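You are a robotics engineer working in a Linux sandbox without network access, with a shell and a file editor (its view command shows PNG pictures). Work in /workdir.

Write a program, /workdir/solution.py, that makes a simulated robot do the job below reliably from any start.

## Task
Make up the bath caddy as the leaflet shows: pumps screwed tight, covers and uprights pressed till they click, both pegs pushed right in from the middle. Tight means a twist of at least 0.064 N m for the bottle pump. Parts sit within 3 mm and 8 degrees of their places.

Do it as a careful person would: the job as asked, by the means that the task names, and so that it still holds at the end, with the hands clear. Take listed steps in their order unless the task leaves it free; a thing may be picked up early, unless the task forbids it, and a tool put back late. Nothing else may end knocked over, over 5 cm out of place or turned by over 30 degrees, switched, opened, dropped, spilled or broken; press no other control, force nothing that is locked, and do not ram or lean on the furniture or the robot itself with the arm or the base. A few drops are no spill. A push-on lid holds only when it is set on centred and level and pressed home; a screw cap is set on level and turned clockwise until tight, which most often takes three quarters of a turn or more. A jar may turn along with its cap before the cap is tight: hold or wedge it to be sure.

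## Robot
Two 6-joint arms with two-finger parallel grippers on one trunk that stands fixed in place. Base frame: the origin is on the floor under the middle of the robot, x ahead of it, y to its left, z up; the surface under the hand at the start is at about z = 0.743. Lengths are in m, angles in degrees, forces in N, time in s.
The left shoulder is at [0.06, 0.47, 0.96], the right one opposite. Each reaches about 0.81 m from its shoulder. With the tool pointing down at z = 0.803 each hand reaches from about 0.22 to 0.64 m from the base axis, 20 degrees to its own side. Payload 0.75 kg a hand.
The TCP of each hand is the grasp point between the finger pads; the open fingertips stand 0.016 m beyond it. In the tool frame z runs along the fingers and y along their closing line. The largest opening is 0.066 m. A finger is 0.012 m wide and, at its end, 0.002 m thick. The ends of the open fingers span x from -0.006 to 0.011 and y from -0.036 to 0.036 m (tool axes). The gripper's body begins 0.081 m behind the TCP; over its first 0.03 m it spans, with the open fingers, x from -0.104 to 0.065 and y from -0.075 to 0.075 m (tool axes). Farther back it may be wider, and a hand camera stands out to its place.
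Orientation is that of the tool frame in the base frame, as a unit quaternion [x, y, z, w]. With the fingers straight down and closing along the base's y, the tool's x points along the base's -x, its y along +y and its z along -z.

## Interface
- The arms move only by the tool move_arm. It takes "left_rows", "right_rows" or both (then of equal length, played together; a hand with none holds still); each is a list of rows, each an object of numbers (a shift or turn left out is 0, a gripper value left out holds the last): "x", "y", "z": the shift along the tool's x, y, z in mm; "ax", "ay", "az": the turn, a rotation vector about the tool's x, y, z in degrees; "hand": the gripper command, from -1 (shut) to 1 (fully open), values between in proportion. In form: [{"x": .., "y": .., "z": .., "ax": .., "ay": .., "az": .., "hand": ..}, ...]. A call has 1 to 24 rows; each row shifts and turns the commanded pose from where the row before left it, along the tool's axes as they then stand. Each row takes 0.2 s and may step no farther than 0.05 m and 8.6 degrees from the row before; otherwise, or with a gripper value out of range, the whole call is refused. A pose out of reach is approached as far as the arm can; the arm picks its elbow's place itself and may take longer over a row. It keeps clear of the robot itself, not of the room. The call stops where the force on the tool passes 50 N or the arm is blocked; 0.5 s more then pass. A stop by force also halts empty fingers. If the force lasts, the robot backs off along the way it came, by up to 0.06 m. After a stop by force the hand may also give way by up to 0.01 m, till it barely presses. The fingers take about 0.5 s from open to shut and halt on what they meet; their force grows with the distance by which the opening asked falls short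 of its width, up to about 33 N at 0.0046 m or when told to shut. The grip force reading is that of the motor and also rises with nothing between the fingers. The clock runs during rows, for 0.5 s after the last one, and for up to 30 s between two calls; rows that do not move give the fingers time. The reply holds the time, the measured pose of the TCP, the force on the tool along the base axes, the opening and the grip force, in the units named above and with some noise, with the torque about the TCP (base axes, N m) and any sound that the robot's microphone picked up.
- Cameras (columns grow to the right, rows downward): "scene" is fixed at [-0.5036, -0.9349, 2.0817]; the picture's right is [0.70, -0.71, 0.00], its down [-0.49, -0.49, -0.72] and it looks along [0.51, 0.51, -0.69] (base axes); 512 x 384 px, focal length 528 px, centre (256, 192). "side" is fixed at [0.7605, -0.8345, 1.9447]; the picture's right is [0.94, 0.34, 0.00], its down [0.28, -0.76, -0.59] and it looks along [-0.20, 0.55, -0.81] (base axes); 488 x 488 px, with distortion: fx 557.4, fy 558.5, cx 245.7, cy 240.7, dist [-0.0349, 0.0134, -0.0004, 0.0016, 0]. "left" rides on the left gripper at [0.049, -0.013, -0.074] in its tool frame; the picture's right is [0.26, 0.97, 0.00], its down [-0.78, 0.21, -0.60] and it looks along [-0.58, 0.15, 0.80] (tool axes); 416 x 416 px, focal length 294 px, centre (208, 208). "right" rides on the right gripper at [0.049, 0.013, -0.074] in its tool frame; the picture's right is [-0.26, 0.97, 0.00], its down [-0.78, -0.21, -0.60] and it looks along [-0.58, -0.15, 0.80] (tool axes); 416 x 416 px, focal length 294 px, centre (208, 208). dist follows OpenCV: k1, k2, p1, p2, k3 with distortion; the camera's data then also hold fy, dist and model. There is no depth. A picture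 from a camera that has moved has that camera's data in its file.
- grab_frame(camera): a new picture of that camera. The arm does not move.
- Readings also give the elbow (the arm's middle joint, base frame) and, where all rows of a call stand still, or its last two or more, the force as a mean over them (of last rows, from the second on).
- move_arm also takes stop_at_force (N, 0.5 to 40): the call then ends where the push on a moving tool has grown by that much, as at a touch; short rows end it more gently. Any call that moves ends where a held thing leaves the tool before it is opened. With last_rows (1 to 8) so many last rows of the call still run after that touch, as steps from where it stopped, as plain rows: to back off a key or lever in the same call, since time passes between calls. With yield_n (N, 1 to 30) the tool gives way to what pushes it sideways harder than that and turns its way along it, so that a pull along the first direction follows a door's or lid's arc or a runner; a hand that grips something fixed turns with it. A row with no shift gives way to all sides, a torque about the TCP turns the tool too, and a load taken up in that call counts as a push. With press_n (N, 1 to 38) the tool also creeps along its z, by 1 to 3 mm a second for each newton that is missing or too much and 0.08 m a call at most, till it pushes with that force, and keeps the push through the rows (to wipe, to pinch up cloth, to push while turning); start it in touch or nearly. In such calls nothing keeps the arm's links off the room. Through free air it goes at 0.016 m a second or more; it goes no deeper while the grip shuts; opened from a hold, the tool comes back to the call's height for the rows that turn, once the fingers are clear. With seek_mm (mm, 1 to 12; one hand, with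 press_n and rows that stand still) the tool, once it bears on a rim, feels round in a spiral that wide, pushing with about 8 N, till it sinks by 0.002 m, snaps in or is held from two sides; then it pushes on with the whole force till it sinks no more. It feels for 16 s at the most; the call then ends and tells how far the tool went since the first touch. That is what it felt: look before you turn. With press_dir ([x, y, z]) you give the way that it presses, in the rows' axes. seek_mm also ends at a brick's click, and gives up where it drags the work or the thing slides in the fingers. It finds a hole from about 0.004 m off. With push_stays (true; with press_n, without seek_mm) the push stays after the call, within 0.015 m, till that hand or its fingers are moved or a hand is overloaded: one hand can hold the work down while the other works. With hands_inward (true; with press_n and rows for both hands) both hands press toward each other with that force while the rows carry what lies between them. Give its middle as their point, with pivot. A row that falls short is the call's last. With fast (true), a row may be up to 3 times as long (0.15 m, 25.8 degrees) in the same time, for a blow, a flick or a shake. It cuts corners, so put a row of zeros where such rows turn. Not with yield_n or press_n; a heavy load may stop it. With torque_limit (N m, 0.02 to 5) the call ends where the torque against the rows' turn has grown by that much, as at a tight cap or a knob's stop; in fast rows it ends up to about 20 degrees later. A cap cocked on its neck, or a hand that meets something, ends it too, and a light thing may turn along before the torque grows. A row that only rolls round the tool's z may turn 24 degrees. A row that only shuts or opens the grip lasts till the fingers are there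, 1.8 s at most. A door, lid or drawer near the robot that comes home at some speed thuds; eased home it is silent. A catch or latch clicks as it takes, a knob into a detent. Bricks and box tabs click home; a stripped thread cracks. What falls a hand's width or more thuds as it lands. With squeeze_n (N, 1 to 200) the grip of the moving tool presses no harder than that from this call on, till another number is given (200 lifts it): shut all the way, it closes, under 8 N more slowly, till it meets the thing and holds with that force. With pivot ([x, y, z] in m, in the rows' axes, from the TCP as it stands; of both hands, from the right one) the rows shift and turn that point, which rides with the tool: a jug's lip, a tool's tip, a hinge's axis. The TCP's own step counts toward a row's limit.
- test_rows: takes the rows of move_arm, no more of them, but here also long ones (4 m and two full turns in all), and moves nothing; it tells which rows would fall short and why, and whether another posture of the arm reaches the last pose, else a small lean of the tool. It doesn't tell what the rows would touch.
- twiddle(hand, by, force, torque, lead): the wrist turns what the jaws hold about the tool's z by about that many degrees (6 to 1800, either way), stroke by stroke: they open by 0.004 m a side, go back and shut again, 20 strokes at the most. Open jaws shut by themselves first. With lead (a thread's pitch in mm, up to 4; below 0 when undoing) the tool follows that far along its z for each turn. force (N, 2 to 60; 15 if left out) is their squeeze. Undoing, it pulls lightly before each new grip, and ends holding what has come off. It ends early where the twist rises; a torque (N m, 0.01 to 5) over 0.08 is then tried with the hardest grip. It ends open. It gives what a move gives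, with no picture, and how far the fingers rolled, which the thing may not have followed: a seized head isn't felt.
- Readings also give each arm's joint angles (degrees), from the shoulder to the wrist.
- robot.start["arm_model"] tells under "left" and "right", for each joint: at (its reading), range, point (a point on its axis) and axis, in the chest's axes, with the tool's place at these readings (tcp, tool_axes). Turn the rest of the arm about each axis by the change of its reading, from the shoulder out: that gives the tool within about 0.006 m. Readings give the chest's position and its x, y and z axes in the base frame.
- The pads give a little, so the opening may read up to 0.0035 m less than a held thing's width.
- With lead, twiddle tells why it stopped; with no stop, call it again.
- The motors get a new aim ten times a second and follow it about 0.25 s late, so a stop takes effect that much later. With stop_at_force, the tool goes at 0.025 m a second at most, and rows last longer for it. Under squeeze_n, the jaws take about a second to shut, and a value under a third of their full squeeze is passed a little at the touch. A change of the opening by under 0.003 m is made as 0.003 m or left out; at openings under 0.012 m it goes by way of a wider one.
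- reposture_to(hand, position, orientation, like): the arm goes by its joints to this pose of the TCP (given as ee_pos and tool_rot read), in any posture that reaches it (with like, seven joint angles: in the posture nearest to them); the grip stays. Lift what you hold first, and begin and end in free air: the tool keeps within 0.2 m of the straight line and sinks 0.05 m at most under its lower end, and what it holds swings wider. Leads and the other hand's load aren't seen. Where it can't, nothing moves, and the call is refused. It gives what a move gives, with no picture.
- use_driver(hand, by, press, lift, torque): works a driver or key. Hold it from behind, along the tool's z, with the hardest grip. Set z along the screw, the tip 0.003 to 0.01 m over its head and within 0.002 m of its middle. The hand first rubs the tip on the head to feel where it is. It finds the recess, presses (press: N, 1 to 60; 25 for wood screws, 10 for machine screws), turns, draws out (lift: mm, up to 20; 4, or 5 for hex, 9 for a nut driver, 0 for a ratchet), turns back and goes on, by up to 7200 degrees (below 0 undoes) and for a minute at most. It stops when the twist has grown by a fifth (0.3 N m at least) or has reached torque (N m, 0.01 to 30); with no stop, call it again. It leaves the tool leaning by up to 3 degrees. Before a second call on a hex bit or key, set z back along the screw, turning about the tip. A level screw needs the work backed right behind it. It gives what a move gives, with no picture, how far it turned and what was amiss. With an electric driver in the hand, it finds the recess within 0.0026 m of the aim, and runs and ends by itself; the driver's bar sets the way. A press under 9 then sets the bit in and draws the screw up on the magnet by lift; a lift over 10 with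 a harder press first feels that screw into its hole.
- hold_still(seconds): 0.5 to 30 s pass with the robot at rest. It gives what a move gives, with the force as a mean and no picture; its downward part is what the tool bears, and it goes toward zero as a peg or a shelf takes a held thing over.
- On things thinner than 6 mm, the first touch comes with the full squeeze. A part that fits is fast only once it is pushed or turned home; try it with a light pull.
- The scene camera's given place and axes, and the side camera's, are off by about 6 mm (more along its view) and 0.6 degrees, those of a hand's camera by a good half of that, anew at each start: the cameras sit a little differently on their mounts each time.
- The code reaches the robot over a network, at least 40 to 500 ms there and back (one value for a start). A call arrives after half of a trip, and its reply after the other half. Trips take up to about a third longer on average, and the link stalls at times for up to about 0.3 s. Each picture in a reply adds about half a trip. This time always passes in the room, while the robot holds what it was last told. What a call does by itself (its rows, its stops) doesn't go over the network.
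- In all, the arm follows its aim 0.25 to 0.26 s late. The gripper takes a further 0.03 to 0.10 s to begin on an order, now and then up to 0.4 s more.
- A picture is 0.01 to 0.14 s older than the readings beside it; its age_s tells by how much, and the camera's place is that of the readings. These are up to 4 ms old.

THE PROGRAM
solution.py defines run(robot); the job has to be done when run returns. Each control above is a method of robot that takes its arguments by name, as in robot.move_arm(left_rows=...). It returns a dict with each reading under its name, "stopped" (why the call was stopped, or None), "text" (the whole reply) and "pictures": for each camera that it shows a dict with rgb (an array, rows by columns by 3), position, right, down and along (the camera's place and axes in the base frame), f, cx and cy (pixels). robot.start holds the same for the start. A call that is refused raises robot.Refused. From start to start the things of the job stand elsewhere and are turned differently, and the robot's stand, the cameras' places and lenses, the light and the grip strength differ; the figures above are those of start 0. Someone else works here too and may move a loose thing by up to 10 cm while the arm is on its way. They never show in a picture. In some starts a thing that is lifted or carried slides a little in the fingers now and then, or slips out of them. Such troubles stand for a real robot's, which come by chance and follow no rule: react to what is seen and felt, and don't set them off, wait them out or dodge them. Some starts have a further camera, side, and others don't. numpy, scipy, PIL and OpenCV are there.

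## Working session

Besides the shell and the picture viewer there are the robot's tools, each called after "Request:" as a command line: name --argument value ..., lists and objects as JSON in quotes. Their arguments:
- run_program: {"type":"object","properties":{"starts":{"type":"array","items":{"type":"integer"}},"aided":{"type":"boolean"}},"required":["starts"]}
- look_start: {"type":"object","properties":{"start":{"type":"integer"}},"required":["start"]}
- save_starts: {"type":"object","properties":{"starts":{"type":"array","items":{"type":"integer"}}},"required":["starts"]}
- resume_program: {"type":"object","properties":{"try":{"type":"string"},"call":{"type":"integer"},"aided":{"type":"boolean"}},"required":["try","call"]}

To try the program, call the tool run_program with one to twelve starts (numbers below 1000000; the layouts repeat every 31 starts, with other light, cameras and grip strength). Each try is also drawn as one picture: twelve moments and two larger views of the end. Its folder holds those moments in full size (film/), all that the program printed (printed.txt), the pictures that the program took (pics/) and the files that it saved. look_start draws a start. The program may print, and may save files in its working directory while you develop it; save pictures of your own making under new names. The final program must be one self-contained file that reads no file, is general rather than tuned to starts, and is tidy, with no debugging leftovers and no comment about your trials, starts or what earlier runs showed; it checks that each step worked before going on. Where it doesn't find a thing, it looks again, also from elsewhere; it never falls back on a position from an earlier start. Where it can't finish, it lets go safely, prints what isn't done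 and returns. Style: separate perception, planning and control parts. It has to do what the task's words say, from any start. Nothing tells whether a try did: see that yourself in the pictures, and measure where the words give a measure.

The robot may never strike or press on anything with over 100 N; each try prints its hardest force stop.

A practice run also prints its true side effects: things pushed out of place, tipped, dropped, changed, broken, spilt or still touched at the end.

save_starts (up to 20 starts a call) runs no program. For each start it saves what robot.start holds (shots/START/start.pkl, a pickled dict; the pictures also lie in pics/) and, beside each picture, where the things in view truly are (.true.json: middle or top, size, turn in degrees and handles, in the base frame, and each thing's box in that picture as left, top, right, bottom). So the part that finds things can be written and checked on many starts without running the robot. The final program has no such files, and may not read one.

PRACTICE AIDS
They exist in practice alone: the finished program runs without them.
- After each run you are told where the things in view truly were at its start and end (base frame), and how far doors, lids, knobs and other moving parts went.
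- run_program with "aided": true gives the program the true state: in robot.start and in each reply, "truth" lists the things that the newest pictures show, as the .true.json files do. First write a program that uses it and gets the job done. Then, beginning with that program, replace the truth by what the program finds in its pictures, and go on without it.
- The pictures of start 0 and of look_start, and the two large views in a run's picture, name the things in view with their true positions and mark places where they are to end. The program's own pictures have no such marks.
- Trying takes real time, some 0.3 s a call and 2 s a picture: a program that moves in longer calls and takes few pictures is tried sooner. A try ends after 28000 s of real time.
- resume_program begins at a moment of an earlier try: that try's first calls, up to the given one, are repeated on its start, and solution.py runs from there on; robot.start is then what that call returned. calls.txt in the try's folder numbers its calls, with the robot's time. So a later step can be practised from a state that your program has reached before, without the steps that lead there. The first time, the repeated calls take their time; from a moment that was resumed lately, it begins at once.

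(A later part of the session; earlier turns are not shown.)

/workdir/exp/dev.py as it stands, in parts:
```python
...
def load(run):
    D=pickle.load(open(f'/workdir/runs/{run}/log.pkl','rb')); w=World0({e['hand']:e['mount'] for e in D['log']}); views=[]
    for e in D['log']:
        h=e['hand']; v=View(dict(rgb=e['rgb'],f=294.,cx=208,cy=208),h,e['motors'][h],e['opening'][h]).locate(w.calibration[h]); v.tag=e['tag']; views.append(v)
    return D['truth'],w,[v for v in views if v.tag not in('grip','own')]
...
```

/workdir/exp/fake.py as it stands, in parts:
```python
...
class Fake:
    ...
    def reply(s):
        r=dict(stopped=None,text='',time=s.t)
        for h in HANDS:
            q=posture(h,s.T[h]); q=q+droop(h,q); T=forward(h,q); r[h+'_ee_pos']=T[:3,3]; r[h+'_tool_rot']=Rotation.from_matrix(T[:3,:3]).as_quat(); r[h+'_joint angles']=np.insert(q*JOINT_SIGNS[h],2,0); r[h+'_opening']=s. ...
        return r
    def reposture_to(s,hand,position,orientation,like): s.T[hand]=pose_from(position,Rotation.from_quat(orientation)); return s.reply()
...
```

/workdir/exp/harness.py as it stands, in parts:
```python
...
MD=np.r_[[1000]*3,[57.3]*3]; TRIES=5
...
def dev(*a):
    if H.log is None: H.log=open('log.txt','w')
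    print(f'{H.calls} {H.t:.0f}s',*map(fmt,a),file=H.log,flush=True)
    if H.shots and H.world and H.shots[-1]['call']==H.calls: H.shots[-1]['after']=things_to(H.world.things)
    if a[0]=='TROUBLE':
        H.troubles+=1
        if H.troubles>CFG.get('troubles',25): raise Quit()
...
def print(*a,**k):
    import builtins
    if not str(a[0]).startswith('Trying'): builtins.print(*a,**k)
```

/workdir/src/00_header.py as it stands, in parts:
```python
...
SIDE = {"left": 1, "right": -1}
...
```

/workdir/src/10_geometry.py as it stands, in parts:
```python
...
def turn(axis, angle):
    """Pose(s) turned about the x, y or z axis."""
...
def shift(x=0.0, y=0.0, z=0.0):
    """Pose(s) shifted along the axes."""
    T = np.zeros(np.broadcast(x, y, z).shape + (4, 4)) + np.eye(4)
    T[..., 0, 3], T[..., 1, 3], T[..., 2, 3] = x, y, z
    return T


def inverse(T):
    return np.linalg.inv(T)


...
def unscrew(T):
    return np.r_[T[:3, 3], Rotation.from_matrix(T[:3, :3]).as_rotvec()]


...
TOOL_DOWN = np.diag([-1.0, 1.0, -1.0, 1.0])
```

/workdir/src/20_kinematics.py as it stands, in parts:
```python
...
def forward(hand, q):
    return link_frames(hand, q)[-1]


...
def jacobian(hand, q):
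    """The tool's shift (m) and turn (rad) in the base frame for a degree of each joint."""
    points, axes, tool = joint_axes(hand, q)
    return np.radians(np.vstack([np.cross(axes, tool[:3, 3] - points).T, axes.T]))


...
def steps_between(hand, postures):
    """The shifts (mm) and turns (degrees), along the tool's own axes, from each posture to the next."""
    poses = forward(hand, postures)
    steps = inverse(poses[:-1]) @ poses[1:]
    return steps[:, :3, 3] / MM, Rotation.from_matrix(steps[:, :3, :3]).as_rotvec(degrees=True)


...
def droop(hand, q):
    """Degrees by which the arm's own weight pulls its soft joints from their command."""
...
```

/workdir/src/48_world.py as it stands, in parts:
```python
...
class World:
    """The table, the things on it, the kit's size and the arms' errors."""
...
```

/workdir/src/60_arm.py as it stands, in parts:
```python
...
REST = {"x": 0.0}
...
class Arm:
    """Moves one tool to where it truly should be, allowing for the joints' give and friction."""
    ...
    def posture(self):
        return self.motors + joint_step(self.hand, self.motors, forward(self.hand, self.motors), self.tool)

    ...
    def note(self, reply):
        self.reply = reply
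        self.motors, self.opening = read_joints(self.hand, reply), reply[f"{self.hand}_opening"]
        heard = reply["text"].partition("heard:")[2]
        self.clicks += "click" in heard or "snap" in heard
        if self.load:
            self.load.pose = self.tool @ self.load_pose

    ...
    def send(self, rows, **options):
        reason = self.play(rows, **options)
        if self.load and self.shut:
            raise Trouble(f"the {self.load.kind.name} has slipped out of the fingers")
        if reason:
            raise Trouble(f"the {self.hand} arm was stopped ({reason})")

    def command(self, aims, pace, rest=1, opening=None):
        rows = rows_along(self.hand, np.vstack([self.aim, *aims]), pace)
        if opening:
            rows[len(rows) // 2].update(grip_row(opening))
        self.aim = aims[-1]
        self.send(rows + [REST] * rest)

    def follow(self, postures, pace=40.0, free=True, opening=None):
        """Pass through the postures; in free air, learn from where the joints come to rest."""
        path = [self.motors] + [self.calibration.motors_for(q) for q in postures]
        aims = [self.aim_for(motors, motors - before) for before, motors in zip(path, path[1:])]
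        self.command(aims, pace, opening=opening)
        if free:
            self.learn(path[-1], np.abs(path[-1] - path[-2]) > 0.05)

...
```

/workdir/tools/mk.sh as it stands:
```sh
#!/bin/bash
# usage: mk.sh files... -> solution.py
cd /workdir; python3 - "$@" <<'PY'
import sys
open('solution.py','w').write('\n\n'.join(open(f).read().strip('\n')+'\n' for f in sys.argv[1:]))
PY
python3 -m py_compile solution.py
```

```bash
cd /workdir && export OMP_NUM_THREADS=1 && cat > exp/ctl2.py <<'E'
exec(open('/workdir/exp/dev.py').read())
C=pickle.load(open(f'/workdir/runs/{sys.argv[1]}/ctl.pkl','rb'))
for e in C:
    h=e['h']; A=np.vstack([e['a0'],e['aims']]); a=A[-1]; m=e['m']
    r=a+droop(h,m)-m
    print(e['call'],h[0],e['who'][-1][:4],e['who'][-2][:6].ljust(6),e['load'][:3].ljust(3),'mv',' '.join('%6.2f'%x for x in np.clip(m-e['m0'],-9,9)),' last',''.join('-0+'[int(np.sign(np.round(x,2)))+1] for x in A[-1]-A[-2]),' r',' '.join('%5.2f'%x for x in r))
E
python3 exp/ctl2.py 021_start0 | sed -n 20,91p
```

```text
236 l sett insert yel mv  -0.01   0.33  -0.17  -0.21   0.54   0.04  last -+--++  r -0.42  0.65 -0.48 -0.11  0.06  0.39
237 l foll glide  yel mv  -0.03   0.85   1.28  -0.44  -2.60   0.64  last 0++--+  r -0.10  1.03 -0.11  0.20  0.35  0.02
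238 l foll glide  yel mv  -0.04   1.76  -0.49   0.31  -1.11  -0.02  last -+-+--  r -0.10  0.69  0.00  0.16 -0.46 -0.00
239 l rela releas yel mv  -0.01   0.00   0.11   0.01  -0.32   0.02  last +-+-+-  r -0.07 -0.02 -0.06  0.04  0.33 -0.10
241 l foll glide      mv   0.03  -2.53  -1.79   0.69   5.02  -0.81  last 0--++-  r -0.12 -1.22 -0.45 -0.03  0.10 -0.12
243 l foll glide      mv   0.01  -0.52  -0.07  -0.07   0.80  -0.08  last 0--++-  r -0.09 -0.86 -1.01  0.30  0.67 -0.36
244 l foll travel     mv   9.00  -9.00   9.00   5.30   7.73  -9.00  last 0++-+0  r  0.15  0.26  0.37  0.10 -0.17 -0.09
247 l foll travel     mv  -0.80   0.32  -1.32   0.05   0.06   9.00  last -+-00+  r -0.41  0.24  0.04  0.04 -0.18  0.02
250 l foll glide      mv  -0.14   6.21   0.95   0.24  -6.44   2.22  last 0+-+--  r -0.34  0.24  0.34  0.23 -0.53 -0.29
251 l sett pick       mv  -0.30   0.00   0.10   0.35  -0.51  -0.03  last --++-+  r -0.35 -1.01  0.45  0.02 -0.11 -0.09
253 l foll glide  pum mv  -0.01  -5.31  -1.29  -0.23   6.98   0.28  last 0---++  r -0.09 -1.26  0.05 -0.06 -0.37  0.06
255 l foll travel pum mv   9.00  -8.32   9.00  -2.18  -7.06  -9.00  last +-+---  r  0.16 -1.06  0.69 -0.11 -0.10 -0.45
258 l foll glide  pum mv   0.00   6.54   0.88   0.05  -6.74   0.20  last 0+---+  r -0.18  0.21  0.41  0.06 -0.77 -0.22
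259 l rela releas pum mv   0.00   0.02  -0.02  -0.19   0.18   0.12  last +---++  r -0.09 -0.41  0.17  0.12 -0.29 -0.22
261 l foll glide      mv  -0.02  -6.32  -1.10  -0.12   7.44   0.11  last 0--++-  r -0.11 -1.13  0.00  0.18 -0.13 -0.45
262 l foll travel     mv   9.00   9.00  -7.58  -9.00   9.00   9.00  last -+++--  r  0.19  0.12  0.54 -0.29 -0.43  0.42
265 l foll glide      mv  -0.01   5.65   0.74  -1.16  -5.58   4.89  last 0+---+  r  0.06  0.30 -0.05 -0.18 -0.27  0.44
266 l sett pick       mv   0.04   0.03   0.27   0.28  -0.01   0.34  last ++++++  r  0.30  0.30  0.62  0.00 -0.11  0.16
268 l foll glide  pum mv  -0.05  -6.68   0.69   1.47   4.61  -4.41  last 0--++-  r -0.06 -1.22  0.85  0.07 -0.28 -0.31
270 l foll travel pum mv  -9.00  -9.00  -1.95  -8.26  -9.00  -9.00  last -+++--  r -0.33  0.49 -0.43  0.54  0.16 -0.83
273 l foll glide  pum mv  -0.01   0.82   1.02  -2.53  -0.65   2.77  last +++--+  r  0.23  0.46  0.35 -0.08 -0.39  0.08
274 l sett insert pum mv   0.02   0.01   0.03  -0.38  -0.33   0.44  last ++-+--  r  0.29  0.50 -0.67  0.80 -0.09 -0.68
275 l foll glide  pum mv   0.00   1.62   0.76  -2.53  -1.26   3.28  last 0++--+  r  0.02  0.49  0.32 -0.08 -0.21  0.03
276 l foll glide  pum mv  -0.01   6.19   2.33  -9.00  -4.30   9.00  last 0++--+  r  0.04  1.14  0.12  0.62  0.01 -0.12
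277 l foll glide  pum mv   0.00  -1.04  -0.49   4.49   1.21  -4.30  last +--++-  r  0.25 -0.95 -0.63  0.34 -0.05 -0.74
279 l foll glide  pum mv   0.01  -0.03  -0.46   1.61  -0.13  -1.50  last ---+--  r -0.54 -0.45 -0.73  1.19 -0.37 -1.63
280 l foll glide  pum mv  -0.10   1.10   0.47  -3.88  -1.14   3.82  last 0++--+  r -0.18  1.15 -0.02  1.02 -0.19 -0.69
281 l foll glide  pum mv  -0.13  -1.13  -0.38   4.28   0.98  -4.44  last ---++-  r -0.34 -0.83 -0.89  0.89  0.06 -1.11
283 l foll glide  pum mv   0.24  -0.02   0.71  -2.87  -0.42   3.55  last +-+--+  r  0.27 -0.43 -0.04  0.29 -0.35 -0.48
284 l sett insert pum mv   0.15  -0.01  -0.18   0.08  -0.40  -0.42  last ++-+--  r  0.14 -0.26 -0.84  0.71  0.03 -0.74
285 l sett insert pum mv  -0.21  -0.01  -0.36   0.75   0.35  -0.44  last -0-+++  r -0.27 -0.25 -0.52  0.00  0.07  0.03
286 l foll glide  pum mv   0.06   1.27   0.63  -5.26  -0.89   5.15  last 0++--+  r  0.02  1.02  0.12  0.83 -0.17 -0.40
287 l foll glide  pum mv   0.01  -1.19  -0.40   5.03   0.79  -4.90  last +--++-  r  0.22 -0.93 -0.71  0.13  0.17 -0.52
289 l foll glide  pum mv   0.02  -0.08   0.92  -4.01  -0.02   3.50  last --+--+  r -0.55 -1.03  0.14  0.59 -0.26 -0.72
290 l foll glide  pum mv  -0.02   1.55   0.23  -3.27  -0.78   3.64  last 0++--+  r -0.26  0.56  0.19 -0.03 -0.21  0.08
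291 l foll glide  pum mv  -0.20   0.40  -0.03  -0.96  -0.16   1.05  last -++--+  r -0.37  0.45 -0.04  0.37 -0.14 -0.33
292 l rela releas pum mv   0.01  -0.00  -0.01   0.73   0.02  -0.68  last +---+-  r -0.12 -0.31 -0.24 -0.45 -0.08  0.15
294 l foll glide      mv   0.03  -9.00  -3.57   9.00   5.81  -9.00  last 0--++-  r -0.17 -1.19 -0.66  1.23  0.01 -1.59
296 l foll travel     mv  -9.00   9.00  -9.00   9.00   9.00  -9.00  last -+-++-  r -0.38  1.04 -1.38  0.17  0.58 -0.47
298 l foll glide      mv   0.00   2.26   4.89  -0.11  -7.19  -0.02  last 0++0-0  r -0.04  1.04 -0.41 -0.05  0.36 -0.04
299 l sett screw_     mv  -0.01   0.45  -0.44  -0.20   0.28   0.02  last ++--++  r  0.26  0.69 -0.98 -0.06  0.48  0.24
300 l sett screw_     mv  -0.00   0.04  -0.13  -0.00   0.06   0.00  last ++--++  r  0.28  0.72 -0.86 -0.09  0.46  0.34
301 l sett screw_     mv   0.00   0.11  -0.07   0.01   0.01   0.04  last +++-++  r  0.30  0.67 -0.33 -0.13  0.49  0.40
307 l sett screw_     mv  -0.16   0.03  -0.28   0.34   0.33  -1.08  last ---+--  r -0.36 -0.75 -0.22  0.17 -0.09 -0.67
314 l sett screw_     mv   0.20   0.13   0.40  -0.84  -0.22  -0.87  last +++---  r  0.17  0.59 -0.16  0.00 -0.03 -0.14
315 l sett screw_     mv  -0.02   0.04  -0.63   0.33   0.07   0.27  last ---+-+  r -0.44 -0.04 -0.47  0.13 -0.12  0.29
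316 l sett screw_     mv  -0.11  -0.03   0.68  -0.20  -0.39   0.04  last -0+--+  r -0.34 -0.02 -0.15 -0.17  0.23  0.29
321 l foll glide      mv   0.00  -1.96  -5.38   0.01   7.42  -0.05  last 0--0+0  r -0.09 -0.90 -0.41  0.08  0.07 -0.02
323 l foll travel     mv   9.00  -5.65   9.00   9.00   9.00   9.00  last ++++++  r  0.31  0.59  0.20 -0.11  0.21  0.31
326 l foll glide      mv   0.01   5.66   5.30  -0.94  -9.00  -3.68  last 0+++--  r  0.09  0.80 -0.08  0.13  0.16 -0.43
327 l sett pick       mv   0.08   0.42  -0.91   0.16   0.72  -0.16  last ++-+++  r  0.31  0.46 -0.12  0.17 -0.21  0.01
328 l sett pick       mv   0.08   0.03   0.09  -0.02  -0.16   0.23  last +-+--+  r  0.25 -0.80  0.79 -0.04 -0.46  0.08
332 l foll travel     mv  -9.00  -4.71  -9.00  -5.80   9.00  -9.00  last ----+-  r -0.19 -0.72 -0.58 -0.14  0.06 -0.17
334 l foll travel     mv   9.00   3.40   6.24  -9.00  -2.38  -9.00  last +++-+-  r  0.32  0.72  0.27 -0.05 -0.21 -0.00
336 l foll travel     mv  -9.00  -9.00   9.00   9.00  -9.00   9.00  last --++-+  r -0.53 -0.68  0.29  0.21 -0.10 -0.12
338 l foll travel     mv  -9.00  -9.00   9.00   9.00  -9.00   0.97  last --++-+  r -0.50 -0.56  0.31  0.25 -0.00 -0.17
340 l foll travel     mv  -7.42   9.00  -9.00   9.00   9.00   9.00  last -+-+++  r -0.33  0.66 -0.70  0.09  0.17  0.51
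342 l foll travel     mv  -4.73   8.35  -9.00  -4.27  -3.01   9.00  last -+---+  r -0.28  0.56 -0.63 -0.23  0.00  0.19
344 l foll travel     mv   9.00   9.00  -9.00  -9.00   9.00  -9.00  last ++--+-  r  0.34  0.62 -0.48 -0.30  0.05 -0.15
346 l foll travel     mv  -9.00   0.53   9.00   9.00   0.92  -9.00  last -++++-  r -0.39  0.60  0.25  0.14  0.15 -0.18
349 l foll glide      mv  -0.05   6.66   4.33  -0.09  -9.00  -3.71  last 0+++--  r -0.08  0.76  0.28 -0.08 -0.14 -0.12
353 l foll travel     mv  -3.47  -9.00  -1.35  -4.81  -9.00  -9.00  last ------  r -0.34 -0.72 -0.49  0.04  0.02 -0.23
355 l foll travel     mv   9.00  -7.42   4.80  -9.00   6.65   5.02  last +-+-++  r  0.22 -0.79  0.05 -0.02  0.12  0.16
357 l foll travel     mv   9.00  -2.51   5.66  -9.00  -9.00   2.58  last +-+--+  r  0.30 -0.70  0.13 -0.10 -0.12  0.19
359 l foll travel     mv   9.00  -9.00   9.00  -3.33  -2.56  -9.00  last +-+---  r  0.29 -0.89  0.43 -0.06 -0.15 -0.28
361 l foll travel     mv  -9.00  -5.56   7.70   9.00  -2.56   9.00  last --++-+  r -0.47 -0.49  0.17  0.26 -0.13  0.11
363 l foll travel     mv   9.00   2.31  -1.98  -9.00   9.00   9.00  last ++--++  r  0.27  0.51 -0.30 -0.15 -0.16  0.51
365 l foll travel     mv   9.00  -8.70   9.00   3.18  -9.00   9.00  last ++++-+  r  0.14  0.55  0.50 -0.03 -0.32  0.10
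367 l foll travel     mv  -9.00   9.00  -6.02  -9.00  -9.00   9.00  last -+---+  r -0.35  0.91 -1.12  0.27  0.02 -0.13
369 l foll glide      mv   0.01   9.00   2.44  -9.00  -5.97   9.00  last 0++--+  r  0.11  0.70  0.18 -0.36 -0.24  0.64
370 l sett pick       mv   0.02   0.00  -0.22  -0.31  -0.25   0.25  last ++---+  r  0.38  0.71 -0.52 -0.11 -0.01  0.49
372 l foll glide  pum mv  -0.05  -9.00  -2.55   9.00   6.05  -9.00  last 0--++-  r -0.03 -0.68 -0.49  0.11  0.07 -0.20
```

```bash
cd /workdir && cat > exp/e6.py <<'E'
def run(robot):
    np.set_printoptions(precision=2,suppress=True,linewidth=200)
    w=World(robot.start); import pickle; LOG=[]
    for h in ('left',):
        a=Arm(robot,h,w.calibration[h])
        q=posture(h,shift(0.40,0.05*SIDE[h],0.95)@turn('z',-45*SIDE[h])@turn('y',-25)@TOOL_DOWN)
        a.follow([q])
        def rep(aim):
            pose=forward(h,aim); a.aim=aim
            a.note(robot.reposture_to(hand=h,position=pose[:3,3].tolist(),orientation=Rotation.from_matrix(pose[:3,:3]).as_quat().tolist(),like=list(a.reply[h+'_joint angles'])))
        for mode in ('rows','one','rep'):
            M=[];M2=[];t0=a.reply['time']
            for i in range(10):
                a.command([q-2.5],20.)
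                if mode=='rows': a.command([q],8.)
                elif mode=='one':
                    a.command([q-0.7],8.); s,r=steps_between(h,np.array([a.aim,q])); a.aim=q; a.send([dict(zip(('x','y','z','ax','ay','az'),np.r_[s[0],r[0]].tolist())),REST])
                else: rep(q)
                M.append(a.motors-q-droop(h,q)); a.send([REST]*3); M2.append(a.motors-q-droop(h,q))
            M=np.array(M);M2=np.array(M2); J=jacobian(h,q)
            print(mode,'t',round(a.reply['time']-t0),'mean',M.mean(0),'sd',M.std(0),'later',M2.mean(0),M2.std(0),'cart',(M2@J.T).std(0)*np.r_[[1000]*3,[57.3]*3])
            LOG.append((mode,M,M2))
    pickle.dump(LOG,open('e6.pkl','wb'))
E
tools/mk.sh src/[0-6]*.py exp/e6.py
```

```text
(no output)
```

Request:
run_program --starts '[0]'

```text
start 0: the program ran to its end; ended at 179 s after 102 calls; force stops 0; side effects: none; picture: runs/022_start0/film.png
truly, at the start (base frame, m): caddy base middle [0.416, -0.022, 0.758], turned -1.0 degrees; blue refill bottle middle [0.529, 0.121, 0.789], turned 22.0 degrees; pink refill bottle middle [0.634, 0.449, 0.789], turned 38.0 degrees; green refill bottle middle [0.523, 0.343, 0.789], turned -38.0 degrees; yellow refill bottle middle [0.566, 0.236, 0.789], turned 127.0 degrees; orange wrapped soap middle [0.685, -0.436, 0.774], turned 140.0 degrees; black wrapped soap middle [0.407, -0.526, 0.774], turned 5.0 degrees; wooden bath token middle [0.594, -0.382, 0.783], turned -86.0 degrees; caddy handle middle [0.356, -0.286, 0.75], turned -84.0 degrees; locking peg middle [0.525, -0.429, 0.752], turned 65.0 degrees; locking peg middle [0.5, -0.319, 0.752], turned 123.0 degrees; bottle pump middle [0.524, 0.458, 0.757], turned -26.0 degrees; clear pump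 cover middle [0.393, 0.147, 0.77], turned -110.0 degrees; bottle pump middle [0.416, 0.298, 0.757], turned -171.0 degrees; clear pump cover middle [0.311, 0.194, 0.763], turned 74.0 degrees; bottle pump middle [0.454, 0.224, 0.8], turned -86.0 degrees
truly, at the end (base frame, m): caddy base middle [0.416, -0.022, 0.758], turned -1.0 degrees; blue refill bottle middle [0.529, 0.121, 0.789], turned 22.0 degrees; pink refill bottle middle [0.634, 0.449, 0.789], turned 38.0 degrees; green refill bottle middle [0.523, 0.343, 0.789], turned -38.0 degrees; yellow refill bottle middle [0.566, 0.236, 0.789], turned 127.0 degrees; orange wrapped soap middle [0.685, -0.436, 0.774], turned 140.0 degrees; black wrapped soap middle [0.407, -0.526, 0.774], turned 5.0 degrees; wooden bath token middle [0.594, -0.382, 0.783], turned -86.0 degrees; caddy handle middle [0.356, -0.286, 0.75], turned -84.0 degrees; locking peg middle [0.525, -0.429, 0.752], turned 65.0 degrees; locking peg middle [0.5, -0.319, 0.752], turned 123.0 degrees; bottle pump middle [0.524, 0.458, 0.757], turned -26.0 degrees; clear pump cover middle [0.393, 0.147, 0.77], turned -110.0 degrees; bottle pump middle [0.416, 0.298, 0.757], turned -171.0 degrees; clear pump cover middle [0.311, 0.194, 0.763], turned 74.0 degrees; bottle pump middle [0.454, 0.224, 0.8], turned -86.0 degrees
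rows t 62 mean [-0.52 -0.51 -0.36  0.08 -0.14 -0.18] sd [0.13 0.12 0.16 0.19 0.15 0.16] later [-0.51 -0.51 -0.36  0.08 -0.14 -0.18] [0.14 0.12 0.16 0.19 0.15 0.16] cart [0.56 0.84 0.48 0.14 0.09 0.05]
one t 70 mean [-0.59 -0.19 -0.9   0.31  0.02 -0.3 ] sd [0.1  0.13 0.22 0.18 0.24 0.26] later [-0.59 -0.19 -0.87  0.34  0.01 -0.27] [0.09 0.13 0.23 0.16 0.24 0.24] cart [0.59 0.63 0.46 0.05 0.15 0.15]
rep t 43 mean [-0.12 -0.59 -0.41 -0.17 -0.17 -0.22] sd [0.07 0.06 0.12 0.18 0.14 0.17] later [-0.11 -0.54 -0.39 -0.09 -0.01 -0.21] [0.07 0.07 0.11 0.18 0.16 0.19] cart [0.39 0.31 0.65 0.16 0.13 0.1 ]
```

```bash
cd /workdir && export OMP_NUM_THREADS=1 && python3 - <<'E'
exec(open('/workdir/exp/dev.py').read())
L=pickle.load(open('runs/022_start0/e6.pkl','rb')); h='left'
q=posture(h,shift(0.40,0.05*SIDE[h],0.95)@turn('z',-45*SIDE[h])@turn('y',-25)@TOOL_DOWN); J=jacobian(h,q); print(q)
F=np.array([0.3, 0.6, 0.45, 0.22, 0.15, 0.3])
for mode,M,M2 in L:
    print(mode)
    for m in M2: print(m+F, J@(m+F)*np.r_[[1000]*3,[57.3]*3])
E
sed -n 1,12p runs/022_start0/calls.txt | cut -c1-260
```

```text
[-52.12  22.22  84.08   3.98  48.94  -9.08]
rows
[-0.    0.04  0.21 -0.01 -0.06  0.38] [-0.52  0.57 -1.6   0.25  0.01 -0.34]
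[-0.13 -0.02  0.33  0.27 -0.2   0.14] [-0.97  0.31 -1.59  0.28 -0.18 -0.35]
[-0.05 -0.13  0.36  0.12 -0.3   0.32] [-0.56  0.41 -0.59  0.1  -0.23 -0.39]
[-0.14  0.17  0.1   0.38  0.    0.16] [-0.53  0.16 -2.17  0.49 -0.17 -0.4 ]
[-0.26  0.02  0.17  0.35  0.19  0.12] [-2.02  0.15 -1.5   0.55 -0.07 -0.46]
[-0.13  0.14  0.    0.17  0.13  0.28] [-0.81 -0.13 -1.49  0.39 -0.05 -0.41]
[-0.37  0.17 -0.02  0.65  0.12 -0.16] [-1.54 -0.92 -1.49  0.55 -0.28 -0.4 ]
[-0.26  0.06 -0.02  0.18  0.1   0.06] [-1.63 -1.03 -0.57  0.24 -0.07 -0.35]
[-0.39  0.22 -0.1   0.48  0.07 -0.03] [-1.71 -1.74 -1.41  0.42 -0.24 -0.49]
[-0.39  0.28 -0.11  0.46  0.1  -0.07] [-1.81 -1.72 -1.97  0.46 -0.16 -0.45]
one
[-0.16  0.26 -0.14  0.39  0.01  0.26] [-0.04 -0.81 -1.48  0.41 -0.3  -0.51]
[-0.26  0.26 -0.14  0.47  0.07  0.14] [-0.73 -1.12 -1.56  0.47 -0.28 -0.52]
[-0.3   0.49 -0.64  0.66  0.41 -0.45] [ 0.17 -1.98 -0.96  0.46 -0.21 -0.05]
[-0.21  0.32 -0.31  0.55  0.02  0.16] [ 0.4  -1.42 -0.98  0.4  -0.44 -0.51]
[-0.42  0.3  -0.15  0.78 -0.18 -0.14] [-0.7  -2.2  -1.5   0.4  -0.56 -0.52]
[-0.17  0.48 -0.68  0.2   0.53  0.37] [ 0.09 -1.73 -0.86  0.49 -0.07 -0.52]
[-0.37  0.42 -0.43  0.65  0.09 -0.04] [-0.31 -2.43 -1.17  0.44 -0.44 -0.51]
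[-0.41  0.34 -0.4   0.68  0.24 -0.23] [-0.9  -2.13 -0.88  0.48 -0.33 -0.37]
[-0.21  0.59 -0.44  0.64 -0.1   0.25] [ 1.18 -1.98 -2.45  0.5  -0.53 -0.62]
[-0.39  0.67 -0.84  0.55  0.52 -0.04] [-0.32 -3.1  -1.46  0.59 -0.21 -0.48]
rep
[ 0.25  0.19 -0.18  0.14  0.42  0.22] [ 1.87  2.19 -1.27  0.5   0.09  0.04]
[ 0.25  0.06 -0.05 -0.03  0.19  0.48] [ 1.53  1.71 -0.48  0.28 -0.   -0.17]
[ 0.29  0.06  0.11 -0.07 -0.09  0.23] [ 1.79  1.79 -1.17  0.09  0.04  0.09]
[ 0.21  0.08 -0.02 -0.03  0.12  0.14] [ 1.26  1.42 -0.78  0.16  0.09  0.1 ]
[ 0.03 -0.04  0.19  0.56 -0.1  -0.28] [ 1.07  1.5  -0.58  0.28 -0.31  0.12]
[0.15 0.04 0.04 0.17 0.19 0.06] [ 1.03  1.81 -0.89  0.33  0.02  0.07]
[ 0.13  0.14  0.08  0.27  0.33 -0.03] [ 0.66  2.38 -2.31  0.59  0.14  0.1 ]
[ 0.22 -0.04  0.11  0.05  0.13  0.06] [ 1.16  2.09 -0.49  0.21  0.06  0.16]
[ 0.22  0.06  0.2  -0.03  0.03 -0.04] [ 0.97  2.09 -1.9   0.2   0.21  0.27]
[0.14 0.09 0.16 0.24 0.18 0.03] [ 0.75  2.3  -2.08  0.49  0.07  0.06]
1 0.8 s reposture_to
2 3.5 s move_arm
3 5.4 s move_arm
4 8.3 s move_arm
5 9.6 s move_arm
6 11.7 s move_arm
7 14.6 s move_arm
8 15.8 s move_arm
9 17.9 s move_arm
10 20.8 s move_arm
11 22.1 s move_arm
12 24.2 s move_arm
```

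```bash
cd /workdir && cat > exp/e7.py <<'E'
def run(robot):
    np.set_printoptions(precision=2,suppress=True,linewidth=200); MD=np.r_[[1000]*3,[57.3]*3]
    w=World(robot.start); h='left'
    a=Arm(robot,h,w.calibration[h])
    q=posture(h,shift(0.40,0.05*SIDE[h],0.95)@turn('z',-45*SIDE[h])@turn('y',-25)@TOOL_DOWN)
    a.follow([q])
    def rep(aim):
        pose=forward(h,aim); a.aim=aim
        a.note(robot.reposture_to(hand=h,position=pose[:3,3].tolist(),orientation=Rotation.from_matrix(pose[:3,:3]).as_quat().tolist(),like=list(a.reply[h+'_joint angles'])))
    a.send([dict(y=8.,az=3.)]*2)
    for v in (0.04,0.144):
        T=forward(h,a.motors); a.send([dict(y=v,az=v)]*96); print('rows of',v,'expected',96*v,unscrew(inverse(T)@forward(h,a.motors))*MD)
    def probe(tag):
        M=[]
        for s in (1,-1,1,-1):
            a.command([q-2.5*s],20.); a.command([q],8.); M.append(a.motors-q-droop(h,q))
        M=np.array(M); print(tag,M.mean(0),jacobian(h,q)@M.mean(0)*MD,'f',(M[1::2]-M[::2]).mean(0)/2)
    rep(q); probe('rep from far')
    rep(q-2); rep(q); probe('rep from -')
    rep(q+2); rep(q); probe('rep from +')
    far=q+[60,-20,20,40,20,100]
    for i in range(3):
        a.command([far],40.); a.command([q+[30,-25,10,-30,0,-50],q],40.); probe('after tour')
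    a.command([far],40.); rep(far); a.command([q],40.); probe('anchored far')
    rep(q); probe('rep')
E
tools/mk.sh src/[0-6]*.py exp/e7.py
```

```text
(no output)
```

Request:
run_program --starts '[0]'

```text
start 0: the program ran to its end; ended at 263 s after 93 calls; force stops 0; side effects: none; picture: runs/023_start0/film.png
truly, at the start (base frame, m): caddy base middle [0.416, -0.022, 0.758], turned -1.0 degrees; blue refill bottle middle [0.529, 0.121, 0.789], turned 22.0 degrees; pink refill bottle middle [0.634, 0.449, 0.789], turned 38.0 degrees; green refill bottle middle [0.523, 0.343, 0.789], turned -38.0 degrees; yellow refill bottle middle [0.566, 0.236, 0.789], turned 127.0 degrees; orange wrapped soap middle [0.685, -0.436, 0.774], turned 140.0 degrees; black wrapped soap middle [0.407, -0.526, 0.774], turned 5.0 degrees; wooden bath token middle [0.594, -0.382, 0.783], turned -86.0 degrees; caddy handle middle [0.356, -0.286, 0.75], turned -84.0 degrees; locking peg middle [0.525, -0.429, 0.752], turned 65.0 degrees; locking peg middle [0.5, -0.319, 0.752], turned 123.0 degrees; bottle pump middle [0.524, 0.458, 0.757], turned -26.0 degrees; clear pump cover middle [0.393, 0.147, 0.77], turned -110.0 degrees; bottle pump middle [0.416, 0.298, 0.757], turned -171.0 degrees; clear pump cover middle [0.311, 0.194, 0.763], turned 74.0 degrees; bottle pump middle [0.454, 0.224, 0.8], turned -86.0 degrees
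truly, at the end (base frame, m): caddy base middle [0.416, -0.022, 0.758], turned -1.0 degrees; blue refill bottle middle [0.529, 0.121, 0.789], turned 22.0 degrees; pink refill bottle middle [0.634, 0.449, 0.789], turned 38.0 degrees; green refill bottle middle [0.523, 0.343, 0.789], turned -38.0 degrees; yellow refill bottle middle [0.566, 0.236, 0.789], turned 127.0 degrees; orange wrapped soap middle [0.685, -0.436, 0.774], turned 140.0 degrees; black wrapped soap middle [0.407, -0.526, 0.774], turned 5.0 degrees; wooden bath token middle [0.594, -0.382, 0.783], turned -86.0 degrees; caddy handle middle [0.356, -0.286, 0.75], turned -84.0 degrees; locking peg middle [0.525, -0.429, 0.752], turned 65.0 degrees; locking peg middle [0.5, -0.319, 0.752], turned 123.0 degrees; bottle pump middle [0.524, 0.458, 0.757], turned -26.0 degrees; clear pump cover middle [0.393, 0.147, 0.77], turned -110.0 degrees; bottle pump middle [0.416, 0.298, 0.757], turned -171.0 degrees; clear pump cover middle [0.311, 0.194, 0.763], turned 74.0 degrees; bottle pump middle [0.454, 0.224, 0.8], turned -86.0 degrees
rows of 0.04 expected 3.84 [2.53 1.52 1.7  0.1  0.29 4.2 ]
rows of 0.144 expected 13.823999999999998 [-0.3   7.51 -1.45  0.07  0.15 13.07]
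rep from far [-0.02  0.13  0.07 -0.02 -0.16  0.14] [-0.11 -0.31 -1.42  0.06 -0.01 -0.15] f [0.33 0.82 0.18 0.13 0.24 0.09]
rep from - [ 0.01  0.12  0.04 -0.03 -0.02  0.1 ] [-0.06  0.11 -1.36  0.12  0.08 -0.07] f [0.31 0.72 0.25 0.12 0.13 0.1 ]
rep from + [-0.02  0.17 -0.    0.   -0.04  0.09] [-0.06 -0.18 -1.51  0.13  0.05 -0.1 ] f [0.32 0.8  0.23 0.12 0.31 0.17]
after tour [-0.08  0.12 -0.06  0.    0.05  0.15] [-0.5  -0.54 -0.77  0.13  0.02 -0.21] f [0.3  0.8  0.2  0.24 0.26 0.12]
after tour [-0.16  0.25 -0.15  0.12  0.16  0.07] [-0.84 -0.88 -1.57  0.3   0.05 -0.25] f [0.29 0.72 0.21 0.21 0.12 0.07]
after tour [-0.19  0.17 -0.12  0.22  0.08  0.14] [-0.76 -1.   -0.91  0.27 -0.13 -0.37] f [0.34 0.79 0.07 0.03 0.34 0.23]
anchored far [-0.01  0.2  -0.07 -0.05  0.11  0.16] [-0.22 -0.07 -1.61  0.21  0.14 -0.14] f [ 0.26  0.79  0.2   0.28  0.2  -0.05]
rep [-0.04  0.29 -0.18  0.16  0.12 -0.01] [ 0.32 -0.26 -1.73  0.28  0.02 -0.07] f [0.34 0.71 0.29 0.26 0.21 0.07]
```

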